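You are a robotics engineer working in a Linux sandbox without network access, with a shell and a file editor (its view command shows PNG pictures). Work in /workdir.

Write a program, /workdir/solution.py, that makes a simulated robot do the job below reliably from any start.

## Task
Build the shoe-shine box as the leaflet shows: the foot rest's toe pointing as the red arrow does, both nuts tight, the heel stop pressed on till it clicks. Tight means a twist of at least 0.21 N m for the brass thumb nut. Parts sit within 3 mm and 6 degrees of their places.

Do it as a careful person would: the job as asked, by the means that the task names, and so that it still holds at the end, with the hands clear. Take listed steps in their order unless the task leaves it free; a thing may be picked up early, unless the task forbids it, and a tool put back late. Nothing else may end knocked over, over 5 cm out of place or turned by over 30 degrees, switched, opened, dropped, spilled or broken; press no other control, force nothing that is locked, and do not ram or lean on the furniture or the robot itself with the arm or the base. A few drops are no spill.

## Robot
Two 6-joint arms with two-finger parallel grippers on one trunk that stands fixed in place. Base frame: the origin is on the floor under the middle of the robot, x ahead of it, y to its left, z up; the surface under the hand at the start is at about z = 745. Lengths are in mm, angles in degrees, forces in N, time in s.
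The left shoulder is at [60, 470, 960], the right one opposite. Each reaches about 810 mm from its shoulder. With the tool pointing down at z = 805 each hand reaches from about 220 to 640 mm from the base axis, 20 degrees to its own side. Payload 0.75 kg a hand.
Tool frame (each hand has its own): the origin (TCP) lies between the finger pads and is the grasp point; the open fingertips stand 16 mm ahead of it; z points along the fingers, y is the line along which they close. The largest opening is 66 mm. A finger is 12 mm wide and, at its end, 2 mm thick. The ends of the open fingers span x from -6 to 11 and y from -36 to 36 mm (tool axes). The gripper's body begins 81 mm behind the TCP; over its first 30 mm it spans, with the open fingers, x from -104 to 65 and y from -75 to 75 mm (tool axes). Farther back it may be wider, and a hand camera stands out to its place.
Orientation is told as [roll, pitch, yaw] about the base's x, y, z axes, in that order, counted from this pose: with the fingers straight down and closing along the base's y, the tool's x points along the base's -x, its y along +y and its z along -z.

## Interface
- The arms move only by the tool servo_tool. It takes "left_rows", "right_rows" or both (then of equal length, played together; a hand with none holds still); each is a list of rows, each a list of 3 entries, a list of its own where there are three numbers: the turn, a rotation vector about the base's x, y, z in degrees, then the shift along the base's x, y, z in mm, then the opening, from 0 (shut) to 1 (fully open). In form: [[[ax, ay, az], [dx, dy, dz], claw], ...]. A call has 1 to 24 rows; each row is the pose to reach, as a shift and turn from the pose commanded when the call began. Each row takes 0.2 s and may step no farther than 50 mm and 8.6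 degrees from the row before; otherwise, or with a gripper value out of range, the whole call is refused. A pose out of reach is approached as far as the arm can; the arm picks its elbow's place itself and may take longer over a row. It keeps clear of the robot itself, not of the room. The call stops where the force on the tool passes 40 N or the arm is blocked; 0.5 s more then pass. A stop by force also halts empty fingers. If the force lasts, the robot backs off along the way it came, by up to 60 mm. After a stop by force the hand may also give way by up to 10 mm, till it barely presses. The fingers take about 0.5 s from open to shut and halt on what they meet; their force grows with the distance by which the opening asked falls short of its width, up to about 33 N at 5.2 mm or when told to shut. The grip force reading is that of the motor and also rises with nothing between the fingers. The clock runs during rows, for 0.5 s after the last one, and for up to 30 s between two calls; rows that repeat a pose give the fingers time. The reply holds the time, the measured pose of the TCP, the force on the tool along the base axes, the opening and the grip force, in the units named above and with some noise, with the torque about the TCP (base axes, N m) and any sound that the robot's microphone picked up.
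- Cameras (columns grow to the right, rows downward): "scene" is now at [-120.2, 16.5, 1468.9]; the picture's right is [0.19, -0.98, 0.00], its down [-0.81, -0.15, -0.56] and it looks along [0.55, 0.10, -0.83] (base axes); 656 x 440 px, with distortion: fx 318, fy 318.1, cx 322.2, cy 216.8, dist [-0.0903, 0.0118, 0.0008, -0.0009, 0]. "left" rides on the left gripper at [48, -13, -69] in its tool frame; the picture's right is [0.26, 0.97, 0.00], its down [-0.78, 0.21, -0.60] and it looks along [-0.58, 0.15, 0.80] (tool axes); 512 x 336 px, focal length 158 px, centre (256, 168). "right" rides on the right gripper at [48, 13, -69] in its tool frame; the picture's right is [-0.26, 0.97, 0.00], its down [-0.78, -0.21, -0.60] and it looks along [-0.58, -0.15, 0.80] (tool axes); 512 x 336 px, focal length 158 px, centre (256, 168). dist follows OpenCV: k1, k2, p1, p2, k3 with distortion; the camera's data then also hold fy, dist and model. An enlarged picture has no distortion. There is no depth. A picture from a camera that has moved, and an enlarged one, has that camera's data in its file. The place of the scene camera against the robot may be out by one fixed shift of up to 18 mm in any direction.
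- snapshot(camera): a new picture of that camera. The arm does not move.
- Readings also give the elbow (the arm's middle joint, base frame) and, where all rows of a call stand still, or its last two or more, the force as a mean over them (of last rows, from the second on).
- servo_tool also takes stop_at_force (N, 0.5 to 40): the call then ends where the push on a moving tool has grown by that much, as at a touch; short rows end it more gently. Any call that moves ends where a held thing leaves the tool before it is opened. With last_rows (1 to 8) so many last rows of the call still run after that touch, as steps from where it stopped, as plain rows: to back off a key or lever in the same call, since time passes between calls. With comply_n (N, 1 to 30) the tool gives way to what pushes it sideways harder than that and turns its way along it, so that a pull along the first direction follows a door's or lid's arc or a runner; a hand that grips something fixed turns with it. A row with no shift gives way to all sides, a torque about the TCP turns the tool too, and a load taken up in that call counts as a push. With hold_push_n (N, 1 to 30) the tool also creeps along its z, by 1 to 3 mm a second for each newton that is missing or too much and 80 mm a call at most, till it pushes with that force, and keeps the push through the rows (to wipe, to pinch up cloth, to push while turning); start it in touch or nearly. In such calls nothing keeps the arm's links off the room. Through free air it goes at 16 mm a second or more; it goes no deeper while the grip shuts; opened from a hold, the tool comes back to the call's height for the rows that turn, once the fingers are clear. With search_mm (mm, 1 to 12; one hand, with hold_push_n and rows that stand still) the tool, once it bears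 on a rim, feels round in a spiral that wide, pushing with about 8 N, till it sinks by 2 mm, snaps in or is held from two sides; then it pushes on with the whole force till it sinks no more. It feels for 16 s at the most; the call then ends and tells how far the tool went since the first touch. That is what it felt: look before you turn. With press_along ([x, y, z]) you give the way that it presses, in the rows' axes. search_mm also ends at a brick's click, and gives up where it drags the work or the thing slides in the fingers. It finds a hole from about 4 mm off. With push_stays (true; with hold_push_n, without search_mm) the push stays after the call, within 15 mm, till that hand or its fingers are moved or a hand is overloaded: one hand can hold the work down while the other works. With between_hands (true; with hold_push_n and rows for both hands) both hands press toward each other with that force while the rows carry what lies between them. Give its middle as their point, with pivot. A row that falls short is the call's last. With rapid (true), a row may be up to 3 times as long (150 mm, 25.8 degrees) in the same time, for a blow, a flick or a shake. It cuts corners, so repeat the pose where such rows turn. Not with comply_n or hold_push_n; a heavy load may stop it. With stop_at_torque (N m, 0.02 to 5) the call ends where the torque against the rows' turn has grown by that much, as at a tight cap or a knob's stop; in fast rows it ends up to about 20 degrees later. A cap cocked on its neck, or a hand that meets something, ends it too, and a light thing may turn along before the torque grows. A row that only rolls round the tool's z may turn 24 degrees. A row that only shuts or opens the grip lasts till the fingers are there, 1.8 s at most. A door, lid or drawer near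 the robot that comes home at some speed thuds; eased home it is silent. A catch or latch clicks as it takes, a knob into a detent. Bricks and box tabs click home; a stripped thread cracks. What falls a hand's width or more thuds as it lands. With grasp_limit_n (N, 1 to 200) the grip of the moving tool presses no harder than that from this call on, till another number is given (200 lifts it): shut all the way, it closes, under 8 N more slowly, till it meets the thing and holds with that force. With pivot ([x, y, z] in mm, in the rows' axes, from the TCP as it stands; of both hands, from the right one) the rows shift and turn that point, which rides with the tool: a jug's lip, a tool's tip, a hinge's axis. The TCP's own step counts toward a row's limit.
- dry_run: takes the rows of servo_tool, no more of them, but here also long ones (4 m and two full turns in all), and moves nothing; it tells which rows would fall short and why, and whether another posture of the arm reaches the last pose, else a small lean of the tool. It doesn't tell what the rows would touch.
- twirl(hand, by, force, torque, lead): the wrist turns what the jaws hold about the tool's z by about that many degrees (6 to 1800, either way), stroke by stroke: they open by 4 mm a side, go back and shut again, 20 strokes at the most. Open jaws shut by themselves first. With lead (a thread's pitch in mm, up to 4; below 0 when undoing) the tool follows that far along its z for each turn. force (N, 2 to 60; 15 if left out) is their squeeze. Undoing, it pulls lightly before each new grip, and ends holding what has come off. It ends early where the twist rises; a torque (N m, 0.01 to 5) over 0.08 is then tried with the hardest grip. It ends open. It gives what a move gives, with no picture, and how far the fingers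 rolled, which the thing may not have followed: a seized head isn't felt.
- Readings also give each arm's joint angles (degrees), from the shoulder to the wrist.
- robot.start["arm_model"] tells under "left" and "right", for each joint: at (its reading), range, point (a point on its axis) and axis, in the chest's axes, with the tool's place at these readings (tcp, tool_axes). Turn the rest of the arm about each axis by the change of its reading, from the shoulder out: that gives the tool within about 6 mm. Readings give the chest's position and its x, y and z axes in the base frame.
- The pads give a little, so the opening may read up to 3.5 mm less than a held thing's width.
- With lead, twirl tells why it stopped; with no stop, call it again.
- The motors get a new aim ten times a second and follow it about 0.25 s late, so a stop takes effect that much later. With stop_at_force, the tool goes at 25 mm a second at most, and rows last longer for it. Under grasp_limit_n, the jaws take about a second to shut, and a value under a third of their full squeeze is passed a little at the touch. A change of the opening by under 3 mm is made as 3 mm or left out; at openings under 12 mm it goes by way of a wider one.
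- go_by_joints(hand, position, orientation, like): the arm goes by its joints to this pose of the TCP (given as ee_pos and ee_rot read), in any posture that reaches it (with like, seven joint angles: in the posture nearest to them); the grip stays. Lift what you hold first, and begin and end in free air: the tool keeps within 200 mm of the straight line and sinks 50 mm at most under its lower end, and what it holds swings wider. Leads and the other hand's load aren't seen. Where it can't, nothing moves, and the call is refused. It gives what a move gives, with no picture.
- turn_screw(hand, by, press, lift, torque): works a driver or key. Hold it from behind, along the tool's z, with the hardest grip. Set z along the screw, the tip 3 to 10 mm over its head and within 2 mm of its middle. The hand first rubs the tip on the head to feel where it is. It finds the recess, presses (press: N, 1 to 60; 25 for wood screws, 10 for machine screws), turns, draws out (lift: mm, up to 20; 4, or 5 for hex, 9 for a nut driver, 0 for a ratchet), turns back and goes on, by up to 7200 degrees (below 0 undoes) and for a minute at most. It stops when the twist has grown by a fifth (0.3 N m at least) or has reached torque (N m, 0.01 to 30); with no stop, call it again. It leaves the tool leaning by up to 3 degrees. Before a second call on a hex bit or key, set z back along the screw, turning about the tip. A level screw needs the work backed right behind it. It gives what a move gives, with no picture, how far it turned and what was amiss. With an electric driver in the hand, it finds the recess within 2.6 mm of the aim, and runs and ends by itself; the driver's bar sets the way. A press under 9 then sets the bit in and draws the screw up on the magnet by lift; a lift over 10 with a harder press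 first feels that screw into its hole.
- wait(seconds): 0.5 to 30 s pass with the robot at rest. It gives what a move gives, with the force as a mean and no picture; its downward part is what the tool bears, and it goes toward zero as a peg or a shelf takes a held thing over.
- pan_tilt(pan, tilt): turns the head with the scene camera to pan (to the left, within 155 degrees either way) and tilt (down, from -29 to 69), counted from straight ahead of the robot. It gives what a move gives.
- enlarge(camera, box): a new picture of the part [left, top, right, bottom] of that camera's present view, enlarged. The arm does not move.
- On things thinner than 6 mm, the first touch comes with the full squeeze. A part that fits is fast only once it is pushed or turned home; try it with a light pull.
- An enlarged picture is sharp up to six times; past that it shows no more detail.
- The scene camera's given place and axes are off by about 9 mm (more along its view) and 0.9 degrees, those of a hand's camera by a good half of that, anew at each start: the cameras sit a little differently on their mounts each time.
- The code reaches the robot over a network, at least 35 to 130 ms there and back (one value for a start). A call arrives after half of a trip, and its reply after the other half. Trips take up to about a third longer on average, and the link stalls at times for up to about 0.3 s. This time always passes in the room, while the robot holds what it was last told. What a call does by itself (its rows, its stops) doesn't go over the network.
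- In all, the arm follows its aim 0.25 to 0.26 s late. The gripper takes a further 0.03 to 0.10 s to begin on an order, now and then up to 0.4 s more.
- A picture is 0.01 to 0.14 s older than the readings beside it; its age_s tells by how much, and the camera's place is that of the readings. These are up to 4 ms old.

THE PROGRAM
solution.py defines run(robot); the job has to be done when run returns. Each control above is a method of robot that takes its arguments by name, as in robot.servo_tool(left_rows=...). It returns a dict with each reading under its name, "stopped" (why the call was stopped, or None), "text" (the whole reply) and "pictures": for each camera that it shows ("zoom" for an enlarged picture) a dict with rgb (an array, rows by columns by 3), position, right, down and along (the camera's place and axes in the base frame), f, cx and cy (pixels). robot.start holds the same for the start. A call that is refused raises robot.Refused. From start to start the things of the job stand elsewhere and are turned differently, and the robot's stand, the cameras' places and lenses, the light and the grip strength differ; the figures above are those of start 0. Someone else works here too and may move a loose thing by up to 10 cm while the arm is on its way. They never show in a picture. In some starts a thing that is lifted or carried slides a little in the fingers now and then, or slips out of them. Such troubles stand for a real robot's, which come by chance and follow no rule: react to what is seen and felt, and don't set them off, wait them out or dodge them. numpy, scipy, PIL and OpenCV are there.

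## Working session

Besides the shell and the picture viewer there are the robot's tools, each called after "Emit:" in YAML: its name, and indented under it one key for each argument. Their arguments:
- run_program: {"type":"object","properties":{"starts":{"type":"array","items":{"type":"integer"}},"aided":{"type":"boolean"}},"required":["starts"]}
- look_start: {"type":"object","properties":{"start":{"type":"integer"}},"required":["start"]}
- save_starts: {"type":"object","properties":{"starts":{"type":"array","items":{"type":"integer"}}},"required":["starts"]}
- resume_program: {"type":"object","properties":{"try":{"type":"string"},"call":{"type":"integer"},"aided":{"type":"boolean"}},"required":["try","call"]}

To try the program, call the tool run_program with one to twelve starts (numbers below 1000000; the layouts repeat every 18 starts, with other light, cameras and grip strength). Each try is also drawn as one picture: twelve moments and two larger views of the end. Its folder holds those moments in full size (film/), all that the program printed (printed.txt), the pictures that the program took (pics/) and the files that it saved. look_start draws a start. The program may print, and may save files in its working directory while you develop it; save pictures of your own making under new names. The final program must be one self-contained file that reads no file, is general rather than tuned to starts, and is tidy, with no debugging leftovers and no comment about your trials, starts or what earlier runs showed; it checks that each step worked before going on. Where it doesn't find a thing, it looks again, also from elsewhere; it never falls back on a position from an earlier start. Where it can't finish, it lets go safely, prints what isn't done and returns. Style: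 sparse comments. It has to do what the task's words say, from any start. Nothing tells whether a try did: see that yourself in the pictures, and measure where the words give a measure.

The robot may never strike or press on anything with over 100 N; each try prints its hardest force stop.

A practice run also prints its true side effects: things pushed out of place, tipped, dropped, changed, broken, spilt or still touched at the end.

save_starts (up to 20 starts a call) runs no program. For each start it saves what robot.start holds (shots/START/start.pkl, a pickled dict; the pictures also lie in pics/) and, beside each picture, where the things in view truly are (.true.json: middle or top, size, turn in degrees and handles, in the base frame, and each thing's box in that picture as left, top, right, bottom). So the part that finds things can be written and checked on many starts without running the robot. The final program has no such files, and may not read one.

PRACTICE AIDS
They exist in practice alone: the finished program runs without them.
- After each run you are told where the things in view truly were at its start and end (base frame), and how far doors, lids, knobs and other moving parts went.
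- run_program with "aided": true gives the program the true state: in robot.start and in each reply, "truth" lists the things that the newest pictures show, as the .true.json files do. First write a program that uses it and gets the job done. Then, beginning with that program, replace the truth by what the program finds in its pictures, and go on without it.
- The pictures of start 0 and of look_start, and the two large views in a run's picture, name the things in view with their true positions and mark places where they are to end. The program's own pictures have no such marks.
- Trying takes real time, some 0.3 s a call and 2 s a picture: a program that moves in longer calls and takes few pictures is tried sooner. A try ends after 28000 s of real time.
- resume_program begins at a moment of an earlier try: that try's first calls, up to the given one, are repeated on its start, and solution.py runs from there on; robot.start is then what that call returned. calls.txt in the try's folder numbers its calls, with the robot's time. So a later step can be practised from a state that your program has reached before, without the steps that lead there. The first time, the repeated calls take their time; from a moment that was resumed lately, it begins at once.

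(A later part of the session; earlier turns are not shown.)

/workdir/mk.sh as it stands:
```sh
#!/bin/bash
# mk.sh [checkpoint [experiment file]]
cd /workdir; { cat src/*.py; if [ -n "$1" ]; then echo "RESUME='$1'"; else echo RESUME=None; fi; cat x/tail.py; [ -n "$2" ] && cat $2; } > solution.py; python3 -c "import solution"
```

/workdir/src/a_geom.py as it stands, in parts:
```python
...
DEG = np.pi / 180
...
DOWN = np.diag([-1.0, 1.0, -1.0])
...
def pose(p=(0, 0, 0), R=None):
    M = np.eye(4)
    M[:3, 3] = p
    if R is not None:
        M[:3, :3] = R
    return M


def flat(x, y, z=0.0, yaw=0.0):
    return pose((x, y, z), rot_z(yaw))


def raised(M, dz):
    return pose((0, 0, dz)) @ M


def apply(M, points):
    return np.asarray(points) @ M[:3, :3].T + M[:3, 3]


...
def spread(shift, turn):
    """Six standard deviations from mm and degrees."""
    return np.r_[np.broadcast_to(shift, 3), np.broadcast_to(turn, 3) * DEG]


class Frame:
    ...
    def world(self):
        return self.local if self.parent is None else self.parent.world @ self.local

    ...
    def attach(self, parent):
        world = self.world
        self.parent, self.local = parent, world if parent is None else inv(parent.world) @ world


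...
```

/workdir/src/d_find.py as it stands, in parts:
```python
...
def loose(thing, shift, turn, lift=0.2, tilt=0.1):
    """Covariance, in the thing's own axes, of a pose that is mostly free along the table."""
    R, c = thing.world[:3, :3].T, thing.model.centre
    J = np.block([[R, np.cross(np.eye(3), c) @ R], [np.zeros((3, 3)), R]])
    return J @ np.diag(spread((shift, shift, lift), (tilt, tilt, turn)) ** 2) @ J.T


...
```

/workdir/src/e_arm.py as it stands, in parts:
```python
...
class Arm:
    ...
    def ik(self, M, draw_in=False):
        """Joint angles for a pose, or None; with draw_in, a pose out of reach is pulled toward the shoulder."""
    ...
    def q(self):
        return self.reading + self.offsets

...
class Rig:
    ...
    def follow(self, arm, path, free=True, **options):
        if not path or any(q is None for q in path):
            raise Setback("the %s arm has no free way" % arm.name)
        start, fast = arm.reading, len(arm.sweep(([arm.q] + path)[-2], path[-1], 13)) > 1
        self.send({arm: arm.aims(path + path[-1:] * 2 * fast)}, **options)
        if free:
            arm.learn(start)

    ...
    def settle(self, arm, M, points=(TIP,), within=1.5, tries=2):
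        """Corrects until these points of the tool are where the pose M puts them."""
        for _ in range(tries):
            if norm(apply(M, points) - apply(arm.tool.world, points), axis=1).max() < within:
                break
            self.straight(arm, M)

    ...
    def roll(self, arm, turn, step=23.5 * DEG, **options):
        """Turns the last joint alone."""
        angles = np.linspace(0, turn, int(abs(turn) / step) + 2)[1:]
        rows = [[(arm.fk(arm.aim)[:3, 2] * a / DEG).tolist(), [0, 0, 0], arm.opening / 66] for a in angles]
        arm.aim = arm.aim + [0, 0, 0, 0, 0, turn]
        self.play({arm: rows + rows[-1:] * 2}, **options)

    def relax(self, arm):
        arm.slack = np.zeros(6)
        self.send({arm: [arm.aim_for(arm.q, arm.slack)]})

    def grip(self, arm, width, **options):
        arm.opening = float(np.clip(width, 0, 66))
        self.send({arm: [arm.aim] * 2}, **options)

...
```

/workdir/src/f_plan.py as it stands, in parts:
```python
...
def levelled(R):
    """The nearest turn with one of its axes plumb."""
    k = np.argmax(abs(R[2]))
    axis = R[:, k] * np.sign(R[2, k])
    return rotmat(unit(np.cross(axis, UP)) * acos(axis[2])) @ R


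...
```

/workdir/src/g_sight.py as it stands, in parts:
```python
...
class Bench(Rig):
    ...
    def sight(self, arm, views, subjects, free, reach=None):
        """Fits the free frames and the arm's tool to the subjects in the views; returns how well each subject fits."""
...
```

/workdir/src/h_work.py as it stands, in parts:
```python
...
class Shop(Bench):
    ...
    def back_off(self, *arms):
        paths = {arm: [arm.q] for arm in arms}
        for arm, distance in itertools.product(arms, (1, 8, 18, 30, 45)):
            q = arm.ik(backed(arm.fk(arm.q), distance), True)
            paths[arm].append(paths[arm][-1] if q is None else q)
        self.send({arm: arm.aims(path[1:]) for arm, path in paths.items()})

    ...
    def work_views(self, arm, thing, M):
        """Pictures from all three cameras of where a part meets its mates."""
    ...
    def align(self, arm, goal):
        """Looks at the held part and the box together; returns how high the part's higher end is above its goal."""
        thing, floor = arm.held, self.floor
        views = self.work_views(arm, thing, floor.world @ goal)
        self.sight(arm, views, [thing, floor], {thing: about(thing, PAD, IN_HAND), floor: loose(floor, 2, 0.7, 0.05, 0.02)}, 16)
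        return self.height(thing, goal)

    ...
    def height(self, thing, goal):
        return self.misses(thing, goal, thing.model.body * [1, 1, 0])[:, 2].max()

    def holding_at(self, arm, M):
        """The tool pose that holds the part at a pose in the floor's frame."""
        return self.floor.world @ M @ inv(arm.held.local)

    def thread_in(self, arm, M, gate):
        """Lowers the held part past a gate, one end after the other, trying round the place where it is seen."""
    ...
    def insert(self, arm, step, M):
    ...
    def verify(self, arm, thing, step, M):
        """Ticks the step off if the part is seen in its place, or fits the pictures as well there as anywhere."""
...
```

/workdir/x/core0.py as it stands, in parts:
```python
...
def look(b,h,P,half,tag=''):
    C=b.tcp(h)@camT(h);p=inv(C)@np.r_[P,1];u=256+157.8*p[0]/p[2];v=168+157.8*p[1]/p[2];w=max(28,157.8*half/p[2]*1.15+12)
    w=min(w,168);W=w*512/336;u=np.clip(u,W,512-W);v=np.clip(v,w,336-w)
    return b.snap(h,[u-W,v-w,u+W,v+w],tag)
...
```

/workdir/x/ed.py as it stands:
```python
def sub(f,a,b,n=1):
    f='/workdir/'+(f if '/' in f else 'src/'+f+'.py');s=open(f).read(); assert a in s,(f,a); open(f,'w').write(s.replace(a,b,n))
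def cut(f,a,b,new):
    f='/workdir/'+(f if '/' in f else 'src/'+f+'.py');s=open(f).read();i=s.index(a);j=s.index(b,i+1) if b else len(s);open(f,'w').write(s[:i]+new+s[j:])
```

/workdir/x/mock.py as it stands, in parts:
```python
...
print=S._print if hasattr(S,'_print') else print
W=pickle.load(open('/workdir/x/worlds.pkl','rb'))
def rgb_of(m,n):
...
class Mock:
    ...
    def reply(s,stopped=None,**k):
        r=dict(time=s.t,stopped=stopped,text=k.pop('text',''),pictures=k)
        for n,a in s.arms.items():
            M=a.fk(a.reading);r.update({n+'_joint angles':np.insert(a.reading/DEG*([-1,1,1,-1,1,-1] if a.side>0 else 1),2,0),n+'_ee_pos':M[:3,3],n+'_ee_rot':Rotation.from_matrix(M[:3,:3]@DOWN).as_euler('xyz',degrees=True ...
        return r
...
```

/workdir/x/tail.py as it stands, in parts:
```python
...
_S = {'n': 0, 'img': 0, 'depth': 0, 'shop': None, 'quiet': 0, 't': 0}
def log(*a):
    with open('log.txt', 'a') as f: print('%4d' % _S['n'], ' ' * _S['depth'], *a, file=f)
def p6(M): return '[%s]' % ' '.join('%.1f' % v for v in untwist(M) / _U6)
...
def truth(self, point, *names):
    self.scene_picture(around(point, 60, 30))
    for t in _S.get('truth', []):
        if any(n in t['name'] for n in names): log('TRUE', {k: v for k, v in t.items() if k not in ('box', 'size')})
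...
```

```bash
cd /workdir; export OMP_NUM_THREADS=1 OPENBLAS_NUM_THREADS=1; cat > x/e2.py <<'E'
def nut_exp(self, arm, step, M):
    nut, floor = arm.held, self.floor
    STROKE = 141 * DEG
    def T(): truth(self, apply(floor.world @ M, (0, 0, 0)), 'nut', 'floor')
    def rd(s): log(s, 'twist %.2f' % arm.twist, 'F', arm.force, 'w', arm.width, 'gf', self.reply['right_grip_force'], 'lag %.2f' % ((arm.aim[5] - arm.reading[5]) / DEG), 'tool', p6(inv(floor.world @ M @ pose((0,0,0),DOWN)) @ arm.tool.world), 't%.0f' % _S['t'])
    M = M @ flat(0, 0, 0, STROKE + arm.q[5])
    self.roll(arm, -STROKE - arm.q[5]); rd('hover')
    self.align(arm, raised(M, 10)); T(); log('in hand', p6(nut.local))
    self.thread_in(arm, M, step.gates[0]); rd('in'); T()
    h = self.height(nut, M) - 3
    self.follow(arm, [arm.ik(self.holding_at(arm, M @ flat(0, 0, h, -a)) @ inv(arm.bias), True) for a in np.linspace(0, 2 * STROKE, 39)], False)
    rd('first'); T()
    self.relax(arm); nut.attach(floor); arm.held = None
    seated = 0
    for stroke in range(16):
        self.grip(arm, 38, grasp_limit_n=12)
        self.roll(arm, -STROKE - arm.q[5]); rd('back')
        if stroke % 2 == 0:
            views = self.work_views(arm, nut, floor.world @ M)
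            nut.local = flat(*M[:2, 3], nut.local[2, 3])
            sh = self.sight(arm, views, [floor], {nut: spread((0.2, 0.2, 2), 0.3), floor: loose(floor, 2, 0.7, 0.05, 0.02)}, 16)[nut]
            log('seen nut', nut.local[:3, 3] - M[:3, 3], sh); rd('seen')
            R = levelled(arm.tool.world[:3, :3])
            self.settle(arm, pose(apply(floor.world @ M, (0, 0, 20.5)), R), within=1); rd('centred')
        self.grip(arm, 0); rd('grip')
        self.roll(arm, 2 * STROKE); rd('STROKE %d' % stroke); T()
        if arm.twist > 0.15: seated += 1
        self.relax(arm)
        if seated: break
    for limit in (8, 16, 22):
        self.grip(arm, 38, grasp_limit_n=limit)
        self.roll(arm, -40 * DEG - arm.q[5]); rd('back')
        self.grip(arm, 0); rd('grip %d' % limit)
        for k in range(6):
            self.roll(arm, (1, 2, 3, 5, 8, 12)[k] * DEG, 3 * DEG); rd('step'); T()
            if arm.twist > 0.6: break
        self.relax(arm)
    self.grip(arm, 40, grasp_limit_n=200)
    self.back_off(arm)
    self.verify(arm, nut, step, M)
def experiment(self, extra):
    nut_exp(self, self.arms[1], *extra)
E
./mk.sh runs/020_start0/ck/573.pkl x/e2.py
```

```text
(no output)
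```

Emit:
resume_program:
  try: "runs/020_start0"
  call: 573
  aided: true

```text
start 0: the program ran to its end; ended at 1049 s after 77 calls; force stops 0; side effects: sb nut1 is still touched; picture: runs/021_start0/film.png
truly, at the start (base frame, mm): shine box floor middle [450.0, 6.0, 817.0], turned 5.0 degrees; grooved corner post middle [634.0, 198.0, 800.0], turned -123.0 degrees; grooved corner post middle [731.0, 453.0, 800.0], turned -158.0 degrees; grooved corner post middle [424.0, 205.0, 800.0], turned -22.0 degrees; grooved corner post middle [529.0, 477.0, 806.0], turned 8.0 degrees; notched side wall middle [451.0, 390.0, 778.0], turned -90.0 degrees; tall end wall middle [545.0, 390.0, 792.0], turned -90.0 degrees; notched side wall middle [498.0, 390.0, 778.0], turned -90.0 degrees; tall end wall middle [592.0, 390.0, 792.0], turned -90.0 degrees; eared divider middle [404.0, 390.0, 778.0], turned -90.0 degrees; cross rail middle [637.0, -339.0, 752.0], turned 96.0 degrees; turned pillar middle [390.0, -298.0, 767.0], turned -83.0 degrees; cross rail middle [513.0, -398.0, 752.0], turned -87.0 degrees; turned pillar middle [475.0, -336.0, 767.0], turned 180.0 degrees; long bridge bar middle [463.0, -159.0, 757.0], turned -3.0 degrees; sole-shaped foot rest middle [708.0, -248.0, 756.0], turned -175.0 degrees
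truly, at the end (base frame, mm): shine box floor middle [304.0, -101.0, 817.0], turned 92.0 degrees; grooved corner post middle [243.0, -215.0, 807.0], turned -177.0 degrees; grooved corner post middle [234.0, 9.0, 807.0], turned 92.0 degrees; grooved corner post middle [375.0, -210.0, 807.0], turned -89.0 degrees; grooved corner post middle [366.0, 13.0, 807.0], turned 3.0 degrees; notched side wall middle [231.0, -104.0, 793.0], turned -88.0 degrees; tall end wall middle [299.0, 18.0, 807.0], turned 2.0 degrees; notched side wall middle [378.0, -99.0, 793.0], turned -88.0 degrees; tall end wall middle [309.0, -220.0, 807.0], turned -178.0 degrees; eared divider middle [304.0, -102.0, 793.0], turned 2.0 degrees; cross rail middle [300.0, 12.0, 858.0], turned 92.0 degrees; turned pillar middle [390.0, -298.0, 767.0], turned -83.0 degrees; cross rail middle [308.0, -213.0, 858.0], turned -88.0 degrees; turned pillar middle [475.0, -336.0, 767.0], turned 180.0 degrees; long bridge bar middle [304.0, -101.0, 877.0], turned 92.0 degrees; sole-shaped foot rest middle [708.0, -248.0, 756.0], turned -175.0 degrees
EXC Setback('the right arm was stopped: stopped in row 6 (right hand): the held thing left the tool; the commanded pose is now the measured one')
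placed 12 of 18
```

```bash
cd /workdir; ls -d runs/021*; grep -v "fit#" runs/021_start0/log.txt | cut -c1-250 | head -150
```

```text
runs/021_start0
 574  hover twist -0.04 F [-0.8  0.3 -0.2] w 28.9 gf 33.6 lag -0.33 tool [-0.8 1.1 -34.2 -0.6 -0.4 -14.6] t921
 577    off [1.9 1.5 6.1 1.0 -1.0 -0.4]
 578  TRUE {'name': 'shine box floor', 'centre': [299.0, -111.0, 817.0], 'yaw': 90.0, 'tilt': 0, 'foot_top_z': [745.0, 888.0]}
 578  in hand [-0.4 -0.1 18.1 23.3 -178.3 1.3]
 578  thread_in R (-112.0 0.0 133.0 y81.9 t0.0) . t921 c5
 582     off [-0.5 0.2 -3.5 0.4 -0.4 -0.3]
 582  in twist -0.04 F [-0.2 -0.4  2.6] w 28.9 gf 33.1 lag -0.25 tool [0.7 0.3 -24.1 0.9 0.4 -14.7] t931
 583  TRUE {'name': 'shine box floor', 'centre': [299.0, -111.0, 817.0], 'yaw': 90.0, 'tilt': 0, 'foot_top_z': [745.0, 888.0]}
 585  first twist 0.04 F [2.9 3.  0.3] w 28.9 gf 33.0 lag 0.19 tool [1.4 0.5 -22.9 1.8 0.4 -92.9] t944
 586  TRUE {'name': 'shine box floor', 'centre': [299.0, -111.0, 817.0], 'yaw': 90.0, 'tilt': 0, 'foot_top_z': [745.0, 888.0]}
 589  back twist -0.04 F [1.2 2.3 0.1] w 37.8 gf 0.0 lag -0.35 tool [0.7 -0.0 -23.2 2.3 -0.5 -12.8] t950
 592  seen nut [-0.11 -0.43  5.72] 0.40136938270347217
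 592  seen twist -0.04 F [1.2 2.3 0.1] w 37.8 gf 0.0 lag -0.35 tool [1.0 0.2 -23.2 2.2 -0.5 -12.8] t950
 593    mv miss [-0.13 -0.92 -0.07] [ 0.11  0.04 -0.19] F [-2.  -2.6 -0.7] w 37.8
 593  centred twist 0.05 F [-2.  -2.6 -0.7] w 37.8 gf 0.0 lag 0.11 tool [0.0 0.9 -20.4 0.1 -0.1 -12.6] t954
 594  grip twist 0.07 F [-1.1 -2.2 -0.2] w 29.3 gf 9.9 lag -0.03 tool [0.6 0.0 -20.1 -0.4 -0.1 -12.9] t955
 595  STROKE 0 twist 0.06 F [ 0.  -2.6  2.4] w 29.3 gf 9.9 lag -0.00 tool [1.5 0.3 -19.9 -0.8 -0.9 -90.9] t959
 596  TRUE {'name': 'shine box floor', 'centre': [299.0, -111.0, 817.0], 'yaw': 90.0, 'tilt': 0, 'foot_top_z': [745.0, 888.0]}
 599  back twist -0.04 F [-0.8 -1.5  0. ] w 38.2 gf 0.0 lag -0.42 tool [0.1 1.0 -20.2 -0.7 -0.4 -15.2] t965
 600  grip twist -0.01 F [ 0.  -0.6  2.2] w 29.1 gf 10.1 lag -0.14 tool [-0.1 0.4 -20.1 -0.5 -0.3 -15.5] t966
 601  STROKE 1 twist 0.08 F [-1.1 -0.6  3.7] w 28.7 gf 9.7 lag 0.62 tool [1.1 1.0 -20.2 -0.8 -1.2 -94.1] t970
 602  TRUE {'name': 'shine box floor', 'centre': [299.0, -111.0, 817.0], 'yaw': 90.0, 'tilt': 0, 'foot_top_z': [745.0, 888.0]}
 605  back twist -0.04 F [-0.4 -0.2 -0.5] w 37.6 gf 0.1 lag -0.31 tool [0.1 1.3 -20.4 -0.6 -0.4 -15.1] t975
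 608  seen nut [-0.05 -0.45  4.17] 0.35239371252363216
 608  seen twist -0.04 F [-0.4 -0.2 -0.5] w 37.6 gf 0.1 lag -0.31 tool [0.5 0.7 -20.1 -0.7 -0.7 -15.2] t975
 609    mv miss [1.29 0.98 0.76] [-0.16  0.12 -0.15] F [ 3.8  3.  -0.9] w 37.6
 610    mv miss [0.05 1.69 0.67] [0.3  0.   0.09] F [ 3.   2.  -1.1] w 37.6
 610  centred twist -0.04 F [ 3.   2.  -1.1] w 37.6 gf 0.1 lag -0.21 tool [-0.2 -1.7 -21.2 0.3 -0.1 -15.3] t981
 611  grip twist -0.09 F [2.6 1.2 0.2] w 29.4 gf 9.7 lag -0.12 tool [0.2 0.1 -21.4 0.1 -0.0 -15.4] t982
 612  STROKE 2 twist 0.01 F [ 3.3  1.1 -0.2] w 28.7 gf 9.7 lag -0.11 tool [0.4 -0.2 -21.2 -0.7 -0.1 -93.4] t986
 613  TRUE {'name': 'shine box floor', 'centre': [299.0, -111.0, 817.0], 'yaw': 90.0, 'tilt': 0, 'foot_top_z': [745.0, 888.0]}
 616  back twist -0.03 F [ 0.3  1.3 -0.4] w 37.6 gf 0.1 lag -0.45 tool [0.6 -0.5 -21.4 0.3 0.2 -15.2] t992
 617  grip twist -0.00 F [1.4 0.1 0.2] w 29.4 gf 9.9 lag -0.14 tool [1.2 0.0 -21.2 0.2 0.3 -15.5] t994
 618  STROKE 3 twist 0.05 F [-1.5 -2.3  0.3] w 28.7 gf 9.6 lag -0.01 tool [1.2 1.4 -21.0 -0.8 -0.3 -93.4] t998
 619  TRUE {'name': 'shine box floor', 'centre': [299.0, -111.0, 817.0], 'yaw': 90.0, 'tilt': 0, 'foot_top_z': [745.0, 888.0]}
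 622  back twist -0.02 F [ 0.5  0.  -0.4] w 37.6 gf 0.0 lag -0.25 tool [1.5 0.8 -21.2 0.2 0.1 -15.1] t1003
 625  seen nut [-0.02 -0.45  2.63] 0.360906477428315
 625  seen twist -0.02 F [ 0.5  0.  -0.4] w 37.6 gf 0.0 lag -0.25 tool [1.2 0.8 -21.2 0.2 0.1 -15.2] t1003
 626    mv miss [ 0.58 -1.61 -0.05] [-0.1   0.1  -0.04] F [-2.5 -3.4 -0.6] w 37.6
 627    mv miss [ 0.98 -0.6  -0.56] [-0.12  0.13 -0.06] F [-1.4 -3.3 -1.2] w 37.6
 627  centred twist 0.04 F [-1.4 -3.3 -1.2] w 37.6 gf 0.1 lag 0.23 tool [1.1 0.5 -19.9 -0.1 -0.2 -15.1] t1008
 628  grip twist 0.02 F [-0.4 -2.1  1.7] w 29.4 gf 9.9 lag 0.09 tool [1.7 -0.4 -20.0 -0.1 0.0 -15.1] t1010
 629  STROKE 4 twist 0.02 F [-2.4 -2.9  0.1] w 28.7 gf 9.9 lag 0.11 tool [1.1 1.1 -19.5 -1.2 -0.8 -93.2] t1014
 630  TRUE {'name': 'shine box floor', 'centre': [299.0, -111.0, 817.0], 'yaw': 90.0, 'tilt': 0, 'foot_top_z': [745.0, 888.0]}
 633  back twist -0.09 F [-1.4 -0.6 -0.1] w 37.6 gf 0.1 lag -0.21 tool [0.5 1.1 -19.8 -0.6 -0.4 -15.5] t1020
 634  grip twist -0.01 F [-1.  -0.4 -0.7] w 29.4 gf 10.1 lag -0.20 tool [0.2 0.4 -19.8 -0.4 -0.4 -15.5] t1021
 635  STROKE 5 twist 0.08 F [ 0.4 -0.4  0.5] w 29.4 gf 9.4 lag 0.38 tool [1.1 1.2 -19.9 -1.2 -0.9 -94.1] t1026
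 636  TRUE {'name': 'shine box floor', 'centre': [299.0, -111.0, 817.0], 'yaw': 90.0, 'tilt': 0, 'foot_top_z': [745.0, 888.0]}
 639  back twist -0.05 F [-0.6 -0.3 -0.9] w 38.4 gf 0.0 lag -0.52 tool [0.6 0.5 -19.9 -0.5 -0.3 -15.2] t1031
 642  seen nut [-0.07 -0.42  1.13] 0.3717892665095854
 642  seen twist -0.05 F [-0.6 -0.3 -0.9] w 38.4 gf 0.0 lag -0.52 tool [0.8 0.4 -20.2 -0.5 -0.4 -15.2] t1031
 642  centred twist -0.05 F [-0.6 -0.3 -0.9] w 38.4 gf 0.0 lag -0.52 tool [0.8 0.4 -20.2 -0.5 -0.4 -15.2] t1031
 643  grip twist 0.00 F [ 0.5  1.6 -0.7] w 29.4 gf 9.5 lag -0.31 tool [1.5 -0.2 -20.2 -0.4 -0.1 -15.5] t1035
 644  STROKE 6 twist 0.15 F [ 0.9  1.9 -0.2] w 29.3 gf 10.5 lag 0.43 tool [0.6 -0.6 -20.2 -1.2 -0.7 -94.3] t1039
 645  TRUE {'name': 'shine box floor', 'centre': [300.0, -111.0, 817.0], 'yaw': 90.0, 'tilt': 0, 'foot_top_z': [745.0, 888.0]}
 648  back twist -0.03 F [0.6 0.7 0.5] w 38.2 gf 0.1 lag -0.40 tool [1.5 -1.5 -20.5 -0.2 0.1 -15.6] t1044
 649  grip twist -0.01 F [ 0.7 -0.2  0. ] w 28.7 gf 9.5 lag 0.10 tool [1.9 -0.2 -20.6 -0.5 0.0 -16.1] t1046
 650  STOPPED servo_tool stopped in row 6 (right hand): the held thing left the tool; the commanded pose is now the measured one
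 650  Traceback (most recent call last):
  File "solution.py", line 2137, in run
    if 'experiment' in globals(): return experiment(shop, extra)
                                         ~~~~~~~~~~^^^^^^^^^^^^^
  File "solution.py", line 2185, in experiment
    nut_exp(self, self.arms[1], *extra)
    ~~~~~~~^^^^^^^^^^^^^^^^^^^^^^^^^^^^
  File "solution.py", line 2169, in nut_exp
    self.roll(arm, 2 * STROKE); rd('STROKE %d' % stroke); T()
    ~~~~~~~~~^^^^^^^^^^^^^^^^^
  File "solution.py", line 964, in roll
    self.play({arm: rows + rows[-1:] * 2}, **options)
    ~~~~~~~~~^^^^^^^^^^^^^^^^^^^^^^^^^^^^^^^^^^^^^^^^
  File "solution.py", line 927, in play
    raise Setback("the %s arm was stopped: %s" % (" and ".join(a.name for a in rows), self.reply["stopped"]))
<run_path>.Setback: the right arm was stopped: stopped in row 6 (right hand): the held thing left the tool; the commanded pose is now the measured one

 650  PRINT EXC Setback('the right arm was stopped: stopped in row 6 (right hand): the held thing left the tool; the commanded pose is now the measured one')
 650  END t1049 c22
```

```bash
cd /workdir; export OMP_NUM_THREADS=1 OPENBLAS_NUM_THREADS=1; cat > /tmp/p.py <<'E'
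import sys; sys.path.insert(0,'/workdir/x')
from ed import *
cut('x/e2.py','    seated = 0','    self.grip(arm, 40, grasp','''    def look():
        views = self.work_views(arm, nut, floor.world @ M)
        nut.local = flat(*M[:2, 3], nut.local[2, 3])
        sh = self.sight(arm, views, [floor], {nut: spread((0.2, 0.2, 2), 0.3), floor: loose(floor, 2, 0.7, 0.05, 0.02)}, 16)[nut]
        log('seen nut', nut.local[:3, 3] - M[:3, 3], sh); rd('seen')
        R = levelled(arm.tool.world[:3, :3])
        self.settle(arm, pose(apply(floor.world @ M, (0, 0, 20.5)), R), within=1.2); rd('centred')
    for stroke in range(16):
        self.grip(arm, 38, grasp_limit_n=12)
        self.roll(arm, -STROKE - arm.q[5])
        if stroke % 3 == 0: look()
        self.grip(arm, 0)
        try:
            if stroke < 6: self.roll(arm, 2 * STROKE, stop_at_torque=0.14)
            else:
                for k in range(2): self.roll(arm, STROKE, 7 * DEG, stop_at_torque=0.14)
        except Setback as e:
            rd('STOP %d at %.0f' % (stroke, arm.q[5] / DEG)); T()
            if stroke > 4: break
        rd('STROKE %d' % stroke)
        self.relax(arm)
    self.relax(arm)
    self.grip(arm, 38, grasp_limit_n=200)
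    self.roll(arm, -90 * DEG - arm.q[5]); look()
    self.grip(arm, 0); rd('grip')
    for k in range(40):
        self.roll(arm, (2 + k // 10) * DEG, 1.1 * DEG); rd('step %.1f' % (arm.q[5] / DEG))
        if k % 5 == 4: T()
        if arm.twist > 1.0: break
    self.relax(arm)
''')
E
python3 /tmp/p.py; ./mk.sh runs/020_start0/ck/573.pkl x/e2.py
```

```text
(no output)
```

Emit:
resume_program:
  try: "runs/020_start0"
  call: 573
  aided: true

```text
start 0: the program ran to its end; ended at 1305 s after 190 calls; force stops 0; side effects: sb post0 is still touched; picture: runs/022_start0/film.png
truly, at the start (base frame, mm): shine box floor middle [450.0, 6.0, 817.0], turned 5.0 degrees; grooved corner post middle [634.0, 198.0, 800.0], turned -123.0 degrees; grooved corner post middle [731.0, 453.0, 800.0], turned -158.0 degrees; grooved corner post middle [424.0, 205.0, 800.0], turned -22.0 degrees; grooved corner post middle [529.0, 477.0, 806.0], turned 8.0 degrees; notched side wall middle [451.0, 390.0, 778.0], turned -90.0 degrees; tall end wall middle [545.0, 390.0, 792.0], turned -90.0 degrees; notched side wall middle [498.0, 390.0, 778.0], turned -90.0 degrees; tall end wall middle [592.0, 390.0, 792.0], turned -90.0 degrees; eared divider middle [404.0, 390.0, 778.0], turned -90.0 degrees; cross rail middle [637.0, -339.0, 752.0], turned 96.0 degrees; turned pillar middle [390.0, -298.0, 767.0], turned -83.0 degrees; cross rail middle [513.0, -398.0, 752.0], turned -87.0 degrees; turned pillar middle [475.0, -336.0, 767.0], turned 180.0 degrees; long bridge bar middle [463.0, -159.0, 757.0], turned -3.0 degrees; sole-shaped foot rest middle [708.0, -248.0, 756.0], turned -175.0 degrees
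truly, at the end (base frame, mm): shine box floor middle [289.0, -94.0, 817.0], turned 71.0 degrees; grooved corner post middle [191.0, -179.0, 807.0], turned 162.0 degrees; grooved corner post middle [262.0, 33.0, 807.0], turned 71.0 degrees; grooved corner post middle [316.0, -222.0, 807.0], turned -109.0 degrees; grooved corner post middle [387.0, -9.0, 807.0], turned -18.0 degrees; notched side wall middle [219.0, -71.0, 793.0], turned -109.0 degrees; tall end wall middle [327.0, 18.0, 807.0], turned -19.0 degrees; notched side wall middle [359.0, -119.0, 793.0], turned -109.0 degrees; tall end wall middle [251.0, -208.0, 807.0], turned 161.0 degrees; eared divider middle [289.0, -96.0, 793.0], turned -19.0 degrees; cross rail middle [325.0, 12.0, 858.0], turned 71.0 degrees; turned pillar middle [390.0, -298.0, 767.0], turned -83.0 degrees; cross rail middle [253.0, -200.0, 858.0], turned -109.0 degrees; turned pillar middle [475.0, -336.0, 767.0], turned 180.0 degrees; long bridge bar middle [289.0, -94.0, 877.0], turned 71.0 degrees; sole-shaped foot rest middle [708.0, -248.0, 756.0], turned -175.0 degrees
```

```bash
cd /workdir; grep -v "fit#\|mv miss" runs/022_start0/log.txt | cut -c1-170 | sed 's/TRUE .*centre/TRUE/' | tail -n +9 | head -120
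```

```text
 585  first twist 0.03 F [1.3 1.6 1.3] w 28.9 gf 32.6 lag 0.05 tool [1.5 0.7 -23.1 1.7 -0.2 -92.9] t942
 586  TRUE': [299.0, -111.0, 817.0], 'yaw': 90.0, 'tilt': 0, 'foot_top_z': [745.0, 888.0]}
 592  seen nut [-0.14 -0.45  5.65] 0.3857548288439341
 592  seen twist -0.06 F [ 0.1  0.3 -0.2] w 37.8 gf 0.1 lag -0.55 tool [1.1 0.5 -23.2 1.7 -1.0 -12.5] t947
 593  centred twist 0.00 F [-1.4 -2.9  0.1] w 37.8 gf 0.1 lag 0.13 tool [0.1 0.3 -20.4 0.1 -0.1 -12.4] t951
 595  STROKE 0 twist 0.08 F [ 0.3 -1.1  1.8] w 29.3 gf 9.5 lag 0.03 tool [1.1 0.7 -19.8 -0.7 -0.8 -90.5] t956
 600  STROKE 1 twist 0.09 F [-1.7 -0.1  0.8] w 28.7 gf 9.7 lag 0.50 tool [1.0 0.9 -20.0 -0.7 -1.0 -93.9] t966
 605  STROKE 2 twist 0.07 F [0.7 1.8 0.5] w 29.3 gf 9.8 lag 0.14 tool [0.9 0.9 -20.1 -0.6 -0.9 -93.5] t978
 611  seen nut [-0.02 -0.48  3.43] 0.35828580386728054
 611  seen twist -0.04 F [-0.2  0.1 -0.4] w 38.2 gf 0.0 lag -0.62 tool [0.7 0.6 -20.5 -0.5 -0.4 -14.9] t983
 611  centred twist -0.04 F [-0.2  0.1 -0.4] w 38.2 gf 0.0 lag -0.62 tool [0.7 0.6 -20.5 -0.5 -0.4 -14.9] t983
 613  STROKE 3 twist 0.05 F [0.6 0.1 0. ] w 29.4 gf 9.8 lag -0.02 tool [0.5 0.1 -20.6 -0.6 -0.8 -93.5] t991
 618  STROKE 4 twist 0.03 F [-0.7  0.8 -0.3] w 28.7 gf 9.4 lag 0.18 tool [0.2 0.0 -20.5 -0.4 -0.8 -93.5] t1002
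 623  STROKE 5 twist 0.08 F [ 1.1  0.5 -1. ] w 29.3 gf 9.8 lag 0.16 tool [0.1 0.3 -20.4 -0.3 -0.9 -93.4] t1013
 629  seen nut [-0.09 -0.45  1.13] 0.3729315600301945
 629  seen twist -0.02 F [ 0.  -0.5 -0.2] w 38.4 gf 0.0 lag -0.42 tool [0.7 0.1 -20.5 -0.2 -0.7 -15.0] t1018
 629  centred twist -0.02 F [ 0.  -0.5 -0.2] w 38.4 gf 0.0 lag -0.42 tool [0.7 0.1 -20.5 -0.2 -0.7 -15.0] t1018
 632  STROKE 6 twist 0.06 F [ 0.1  1.6 -0.2] w 27.7 gf 9.3 lag 0.46 tool [-1.0 -3.6 -20.5 -0.2 -0.4 -94.1] t1038
 638  STROKE 7 twist -0.00 F [ 1.6  1.2 -0.3] w 0.0 gf 7.9 lag 0.32 tool [0.9 -4.0 -21.7 -0.1 0.1 -93.7] t1056
 644  STROKE 8 twist 0.06 F [ 0.6 -0.7 -0.7] w 0.0 gf 10.8 lag 0.38 tool [2.4 -3.8 -23.0 -0.2 0.3 -93.7] t1075
 650  seen nut [-0.1  -0.08 -2.62] 0.06656630160152635
 650  seen twist -0.05 F [0.9 0.2 0.4] w 38.0 gf 0.1 lag -0.33 tool [6.9 1.9 -26.3 -0.4 1.1 -16.6] t1081
 652  centred twist 0.01 F [ 3.5 -3.4 13.3] w 37.0 gf 0.1 lag -0.17 tool [6.5 0.9 -25.0 0.4 1.0 -16.4] t1085
 655  STROKE 9 twist 0.01 F [0.6 0.  0.1] w 0.0 gf 25.9 lag 0.35 tool [2.6 4.5 -17.4 0.5 0.9 -95.2] t1098
 661  STROKE 10 twist 0.06 F [ 1.1  1.5 -0.3] w 0.0 gf 6.4 lag 0.06 tool [3.7 3.4 -18.4 0.6 1.2 -94.6] t1117
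 667  STROKE 11 twist 0.03 F [ 1.3  0.1 -0.6] w 0.0 gf 0.1 lag -0.02 tool [4.7 3.5 -19.3 0.6 1.3 -94.4] t1136
 673  seen nut [ 0.06  0.05 -2.84] 0.031149530814425067
 673  seen twist -0.07 F [ 0.4 -0.8 -0.4] w 38.0 gf 0.0 lag -0.53 tool [6.0 -0.0 -19.2 0.4 -0.3 -15.6] t1141
 674  centred twist 0.05 F [ 3.2  2.4 -0.5] w 38.0 gf 0.0 lag 0.17 tool [0.5 0.1 -21.1 -0.0 -0.2 -15.5] t1144
 677  STROKE 12 twist 0.05 F [ 1.2  0.  -1. ] w 0.0 gf 0.0 lag 0.25 tool [-2.0 1.8 -21.5 0.1 0.9 -94.0] t1158
 683  STROKE 13 twist -0.05 F [ 0.3  0.3 -0.8] w 0.0 gf 6.4 lag 0.06 tool [-1.3 1.6 -22.6 0.0 1.1 -95.6] t1177
 689  STROKE 14 twist 0.02 F [ 2.3  0.8 -0.1] w 0.0 gf 6.3 lag 0.34 tool [-1.1 1.5 -23.2 0.2 1.1 -95.6] t1196
 695  seen nut [ 0.    0.03 -7.96] 0.030889884872430034
 695  seen twist -0.03 F [-0.5 -1.4  0.3] w 38.0 gf 0.3 lag -0.55 tool [2.8 4.9 -26.2 0.3 0.2 -18.5] t1202
 696  centred twist 0.05 F [-2.  -3.  -0.3] w 38.0 gf 0.1 lag 0.01 tool [-0.6 0.5 -20.0 -0.1 -0.2 -18.4] t1205
 699  STROKE 15 twist 0.07 F [-1.  -0.1  0.2] w 0.0 gf 6.1 lag 0.49 tool [2.2 -3.9 -20.4 0.2 0.8 -97.1] t1219
 706  seen nut [-0.04  0.14 -3.8 ] 0.06235640062879938
 706  seen twist -0.01 F [0.  1.7 0.8] w 38.0 gf 0.1 lag 0.09 tool [4.7 -4.4 -20.7 0.2 -0.5 29.3] t1225
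 708  centred twist 0.03 F [ 2.2  1.9 -1.1] w 38.0 gf 0.0 lag 0.25 tool [0.6 0.6 -20.2 -0.2 0.1 29.1] t1231
 709  grip twist 0.02 F [ 1.7  1.4 -1. ] w 0.0 gf 25.7 lag 0.18 tool [0.4 0.7 -20.5 -0.2 0.0 29.2] t1232
 710  step -87.2 twist 0.02 F [ 2.7  3.2 -0.6] w 0.0 gf 26.3 lag -0.05 tool [-0.2 0.8 -21.1 -0.1 0.0 31.4] t1234
 711  step -85.4 twist 0.06 F [2.5 2.5 0.1] w 0.0 gf 26.3 lag 0.11 tool [-0.5 0.9 -21.0 -0.2 0.0 33.1] t1235
 712  step -83.0 twist 0.02 F [ 2.   0.5 -0.5] w 0.0 gf 25.7 lag -0.21 tool [-0.8 1.0 -21.0 -0.2 0.0 35.4] t1236
 713  step -81.4 twist 0.04 F [ 2.7  2.6 -1.4] w 0.0 gf 25.5 lag 0.16 tool [-0.8 0.9 -20.9 -0.2 0.1 37.0] t1238
 714  step -79.2 twist 0.02 F [ 2.2  1.9 -1.4] w 0.0 gf 25.3 lag -0.06 tool [-1.0 1.1 -21.0 -0.2 0.1 39.2] t1239
 715  TRUE': [289.0, -94.0, 817.0], 'yaw': 71.0, 'tilt': 0, 'foot_top_z': [745.0, 888.0]}
 716  step -77.3 twist 0.06 F [ 1.5  2.2 -1.1] w 0.0 gf 26.0 lag 0.08 tool [-1.5 1.4 -20.9 -0.3 0.0 41.0] t1240
 717  step -75.6 twist 0.07 F [ 2.3  1.9 -1.2] w 0.0 gf 25.6 lag 0.35 tool [-1.9 1.1 -21.0 -0.3 -0.1 42.8] t1242
 718  step -73.2 twist 0.01 F [ 1.4  1.1 -0.6] w 0.0 gf 26.0 lag -0.07 tool [-2.1 1.3 -21.1 -0.3 -0.1 45.1] t1243
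 719  step -71.3 twist -0.01 F [ 1.1  1.  -0.5] w 0.0 gf 25.2 lag 0.08 tool [-2.2 1.3 -21.1 -0.3 -0.1 47.0] t1245
 720  step -69.1 twist 0.03 F [ 1.6  0.5 -0.8] w 0.0 gf 25.9 lag -0.19 tool [-2.2 1.3 -21.2 -0.3 -0.1 49.2] t1246
 721  TRUE': [289.0, -94.0, 817.0], 'yaw': 71.0, 'tilt': 0, 'foot_top_z': [745.0, 888.0]}
 722  step -66.5 twist 0.05 F [ 1.8  1.8 -1. ] w 0.0 gf 25.9 lag 0.25 tool [-2.3 1.3 -21.3 -0.2 -0.1 51.8] t1248
 723  step -63.3 twist 0.03 F [ 1.6  0.4 -1.6] w 0.0 gf 25.7 lag 0.04 tool [-2.4 1.2 -21.4 -0.2 -0.1 55.0] t1249
 724  step -60.1 twist 0.05 F [ 2.2  2.  -0.6] w 0.0 gf 25.8 lag -0.16 tool [-2.5 1.1 -21.4 -0.2 -0.1 58.2] t1251
 725  step -57.3 twist 0.00 F [ 0.8  0.8 -1. ] w 0.0 gf 25.5 lag 0.04 tool [-2.7 0.9 -21.7 -0.1 -0.1 60.9] t1253
 726  step -54.0 twist 0.02 F [ 1.2  0.3 -2.1] w 0.0 gf 25.7 lag -0.26 tool [-2.7 0.8 -21.8 -0.1 -0.1 64.2] t1254
 727  TRUE': [289.0, -94.0, 817.0], 'yaw': 71.0, 'tilt': 0, 'foot_top_z': [745.0, 888.0]}
 728  step -51.3 twist 0.07 F [ 0.3  0.2 -0.8] w 0.0 gf 25.6 lag 0.07 tool [-3.2 1.1 -21.9 -0.3 -0.2 66.9] t1256
 729  step -48.0 twist 0.03 F [ 2.8  1.6 -1.1] w 0.0 gf 26.0 lag -0.22 tool [-3.1 0.5 -22.0 -0.1 -0.2 70.2] t1258
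 730  step -45.1 twist 0.01 F [ 0.5  1.6 -1.2] w 0.0 gf 25.7 lag -0.14 tool [-3.1 0.5 -22.1 -0.0 -0.2 73.1] t1259
 731  step -42.4 twist 0.01 F [1.  0.  0.3] w 0.0 gf 25.6 lag 0.16 tool [-3.7 0.3 -22.1 -0.0 -0.3 75.8] t1261
 732  step -39.5 twist 0.01 F [ 1.3  0.7 -1.1] w 0.0 gf 25.8 lag 0.23 tool [-3.4 -0.1 -22.1 0.1 -0.4 78.7] t1262
 733  TRUE': [289.0, -94.0, 817.0], 'yaw': 71.0, 'tilt': 0, 'foot_top_z': [745.0, 888.0]}
 734  step -35.6 twist 0.05 F [ 0.2  0.6 -0.1] w 0.0 gf 25.7 lag 0.36 tool [-3.9 -0.3 -22.1 0.1 -0.5 82.7] t1264
 735  step -31.3 twist -0.00 F [ 2.   2.5 -1. ] w 0.0 gf 25.4 lag 0.05 tool [-3.6 -1.2 -22.2 0.3 -0.6 87.0] t1266
 736  step -27.4 twist -0.00 F [ 2.5  3.2 -1.4] w 0.0 gf 25.8 lag 0.11 tool [-3.7 -1.8 -22.3 0.5 -0.8 90.9] t1268
 737  step -23.5 twist -0.02 F [ 1.2  0.2 -0.2] w 0.0 gf 25.6 lag 0.25 tool [-4.1 -0.5 -22.3 0.1 -0.6 94.8] t1270
 738  step -19.6 twist 0.01 F [ 0.9  1.1 -0.4] w 0.0 gf 26.3 lag 0.33 tool [-3.7 -1.1 -22.4 0.3 -0.7 98.6] t1271
 739  TRUE': [289.0, -94.0, 817.0], 'yaw': 71.0, 'tilt': 0, 'foot_top_z': [745.0, 888.0]}
 740  step -15.4 twist 0.02 F [ 1.   0.9 -1.3] w 0.0 gf 25.9 lag 0.15 tool [-3.9 -1.1 -22.4 0.2 -0.8 102.9] t1273
 741  step -11.2 twist 0.03 F [ 1.6  1.  -1. ] w 0.0 gf 26.0 lag -0.03 tool [-4.0 -1.4 -22.6 0.3 -0.9 107.1] t1275
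 742  step -7.9 twist 0.09 F [ 1.2  0.2 -1.3] w 0.0 gf 25.7 lag 0.61 tool [-4.3 -1.8 -22.6 0.2 -1.1 110.5] t1277
 743  step -3.6 twist 0.04 F [-0.5 -0.7 -1. ] w 0.0 gf 26.0 lag 0.36 tool [-4.6 -1.0 -22.5 -0.0 -0.9 114.8] t1279
 744  step 0.3 twist 0.02 F [ 0.8 -0.1 -0.7] w 0.0 gf 25.8 lag 0.45 tool [-4.3 -1.3 -22.6 0.0 -0.9 118.7] t1280
 745  TRUE': [289.0, -94.0, 817.0], 'yaw': 71.0, 'tilt': 0, 'foot_top_z': [745.0, 888.0]}
 746  step 5.2 twist 0.05 F [ 0.   0.1 -0.4] w 0.0 gf 25.6 lag 0.55 tool [-4.2 -2.2 -22.7 0.2 -1.3 123.7] t1282
 747  step 10.5 twist -0.00 F [1.2 1.2 0. ] w 0.0 gf 25.8 lag 0.26 tool [-3.0 -3.0 -22.7 0.7 -1.4 128.9] t1284
 748  step 15.5 twist 0.03 F [ 0.5  1.1 -0.2] w 0.0 gf 25.9 lag 0.24 tool [-3.3 -2.8 -22.7 0.5 -1.4 133.9] t1287
 749  step 20.5 twist 0.01 F [ 0.4  0.2 -0.8] w 0.0 gf 26.0 lag 0.24 tool [-3.7 -2.1 -22.9 0.3 -1.2 138.9] t1289
 750  step 25.5 twist 0.05 F [ 1.1  0.9 -0.9] w 0.0 gf 25.4 lag 0.24 tool [-3.3 -2.4 -22.9 0.4 -1.3 143.9] t1290
 751  TRUE': [289.0, -94.0, 817.0], 'yaw': 71.0, 'tilt': 0, 'foot_top_z': [745.0, 888.0]}
 752  step 30.5 twist -0.02 F [ 1.1  0.4 -0.8] w 0.0 gf 25.9 lag 0.28 tool [-2.9 -3.0 -22.9 0.6 -1.5 148.8] t1293
 753  step 35.6 twist 0.03 F [0.2 0.5 0.1] w 0.0 gf 25.7 lag 0.12 tool [-3.2 -3.2 -23.0 0.5 -1.7 154.0] t1295
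 754  step 40.1 twist 0.03 F [ 0.4 -0.4 -0.5] w 0.0 gf 25.7 lag 0.64 tool [-2.8 -2.9 -23.0 0.5 -1.6 158.5] t1297
 755  step 45.4 twist -0.00 F [-0.3 -0.1  0. ] w 0.0 gf 26.0 lag 0.34 tool [-2.5 -3.3 -23.0 0.7 -1.7 163.8] t1299
 756  step 50.6 twist 0.04 F [ 0.3  0.7 -0.1] w 0.0 gf 25.4 lag 0.13 tool [-2.2 -3.1 -23.0 0.7 -1.7 168.9] t1301
 757  TRUE': [289.0, -94.0, 817.0], 'yaw': 71.0, 'tilt': 0, 'foot_top_z': [745.0, 888.0]}
 760  verify R nut(290.2 -215.3 874.2 y85.9 t0.2) nut (-112.0 0.0 133.0 y81.9 t0.0) t1304 c25
 763     PLACED nut [3.9 -1.5 -4.3 -1.0 -1.9 -82.3] 0.07
 763    NOT ACCEPTED
```

```bash
cd /workdir; export OMP_NUM_THREADS=1 OPENBLAS_NUM_THREADS=1; cat > /tmp/p.py <<'E'
import sys; sys.path.insert(0,'/workdir/x')
from ed import *
cut('x/e2.py','    for stroke in range(16):','    self.grip(arm, 40, grasp','''    for stroke in range(7):
        self.grip(arm, 38)
        self.roll(arm, -STROKE - arm.q[5])
        if stroke in (0, 6): look()
        self.grip(arm, 0)
        if stroke < 6:
            self.roll(arm, 2 * STROKE); rd('STROKE %d' % stroke)
            self.relax(arm)
    T(); self.roll(arm, (nut.local[2, 3] - M[2, 3] - 0.7) * 2 * np.pi, 15 * DEG); rd('near')
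    n = 0
    while arm.q[5] < 155 * DEG and n < 22 and arm.twist < 0.9 and arm.width > 27.8:
        n += n > 0 or arm.twist > 0.13
        self.roll(arm, (3 if n else 10) * DEG, 3.4 * DEG); rd('step %.1f' % (arm.q[5] / DEG))
        if n % 4 == 1: T()
    self.relax(arm); rd('relaxed'); T()
    self.grip(arm, 38); self.roll(arm, -90 * DEG - arm.q[5]); look(); self.grip(arm, 0); rd('grip')
    try: self.roll(arm, 20 * DEG, 1.0 * DEG, stop_at_torque=0.3)
    except Setback: log('stopped at', arm.q[5] / DEG)
    rd('again'); T(); self.relax(arm)
''')
E
python3 /tmp/p.py; ./mk.sh runs/020_start0/ck/573.pkl x/e2.py
```

```text
(no output)
```

Emit:
resume_program:
  try: "runs/020_start0"
  call: 573
  aided: true

```text
start 0: the program ran to its end; ended at 1091 s after 109 calls; force stops 0; side effects: none; picture: runs/023_start0/film.png
truly, at the start (base frame, mm): shine box floor middle [450.0, 6.0, 817.0], turned 5.0 degrees; grooved corner post middle [634.0, 198.0, 800.0], turned -123.0 degrees; grooved corner post middle [731.0, 453.0, 800.0], turned -158.0 degrees; grooved corner post middle [424.0, 205.0, 800.0], turned -22.0 degrees; grooved corner post middle [529.0, 477.0, 806.0], turned 8.0 degrees; notched side wall middle [451.0, 390.0, 778.0], turned -90.0 degrees; tall end wall middle [545.0, 390.0, 792.0], turned -90.0 degrees; notched side wall middle [498.0, 390.0, 778.0], turned -90.0 degrees; tall end wall middle [592.0, 390.0, 792.0], turned -90.0 degrees; eared divider middle [404.0, 390.0, 778.0], turned -90.0 degrees; cross rail middle [637.0, -339.0, 752.0], turned 96.0 degrees; turned pillar middle [390.0, -298.0, 767.0], turned -83.0 degrees; cross rail middle [513.0, -398.0, 752.0], turned -87.0 degrees; turned pillar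 middle [475.0, -336.0, 767.0], turned 180.0 degrees; long bridge bar middle [463.0, -159.0, 757.0], turned -3.0 degrees; sole-shaped foot rest middle [708.0, -248.0, 756.0], turned -175.0 degrees
truly, at the end (base frame, mm): shine box floor middle [298.0, -112.0, 817.0], turned 89.0 degrees; grooved corner post middle [231.0, -223.0, 807.0], turned 179.0 degrees; grooved corner post middle [233.0, 0.0, 807.0], turned 89.0 degrees; grooved corner post middle [363.0, -225.0, 807.0], turned -92.0 degrees; grooved corner post middle [366.0, -1.0, 807.0], turned 0.0 degrees; notched side wall middle [224.0, -112.0, 793.0], turned -91.0 degrees; tall end wall middle [299.0, 6.0, 807.0], turned -1.0 degrees; notched side wall middle [372.0, -114.0, 793.0], turned -91.0 degrees; tall end wall middle [297.0, -231.0, 807.0], turned 179.0 degrees; eared divider middle [298.0, -113.0, 793.0], turned -1.0 degrees; cross rail middle [300.0, 0.0, 858.0], turned 89.0 degrees; turned pillar middle [390.0, -298.0, 767.0], turned -83.0 degrees; cross rail middle [296.0, -224.0, 858.0], turned -91.0 degrees; turned pillar middle [475.0, -336.0, 767.0], turned 180.0 degrees; long bridge bar middle [298.0, -113.0, 877.0], turned 89.0 degrees; sole-shaped foot rest middle [708.0, -248.0, 756.0], turned -175.0 degrees
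```

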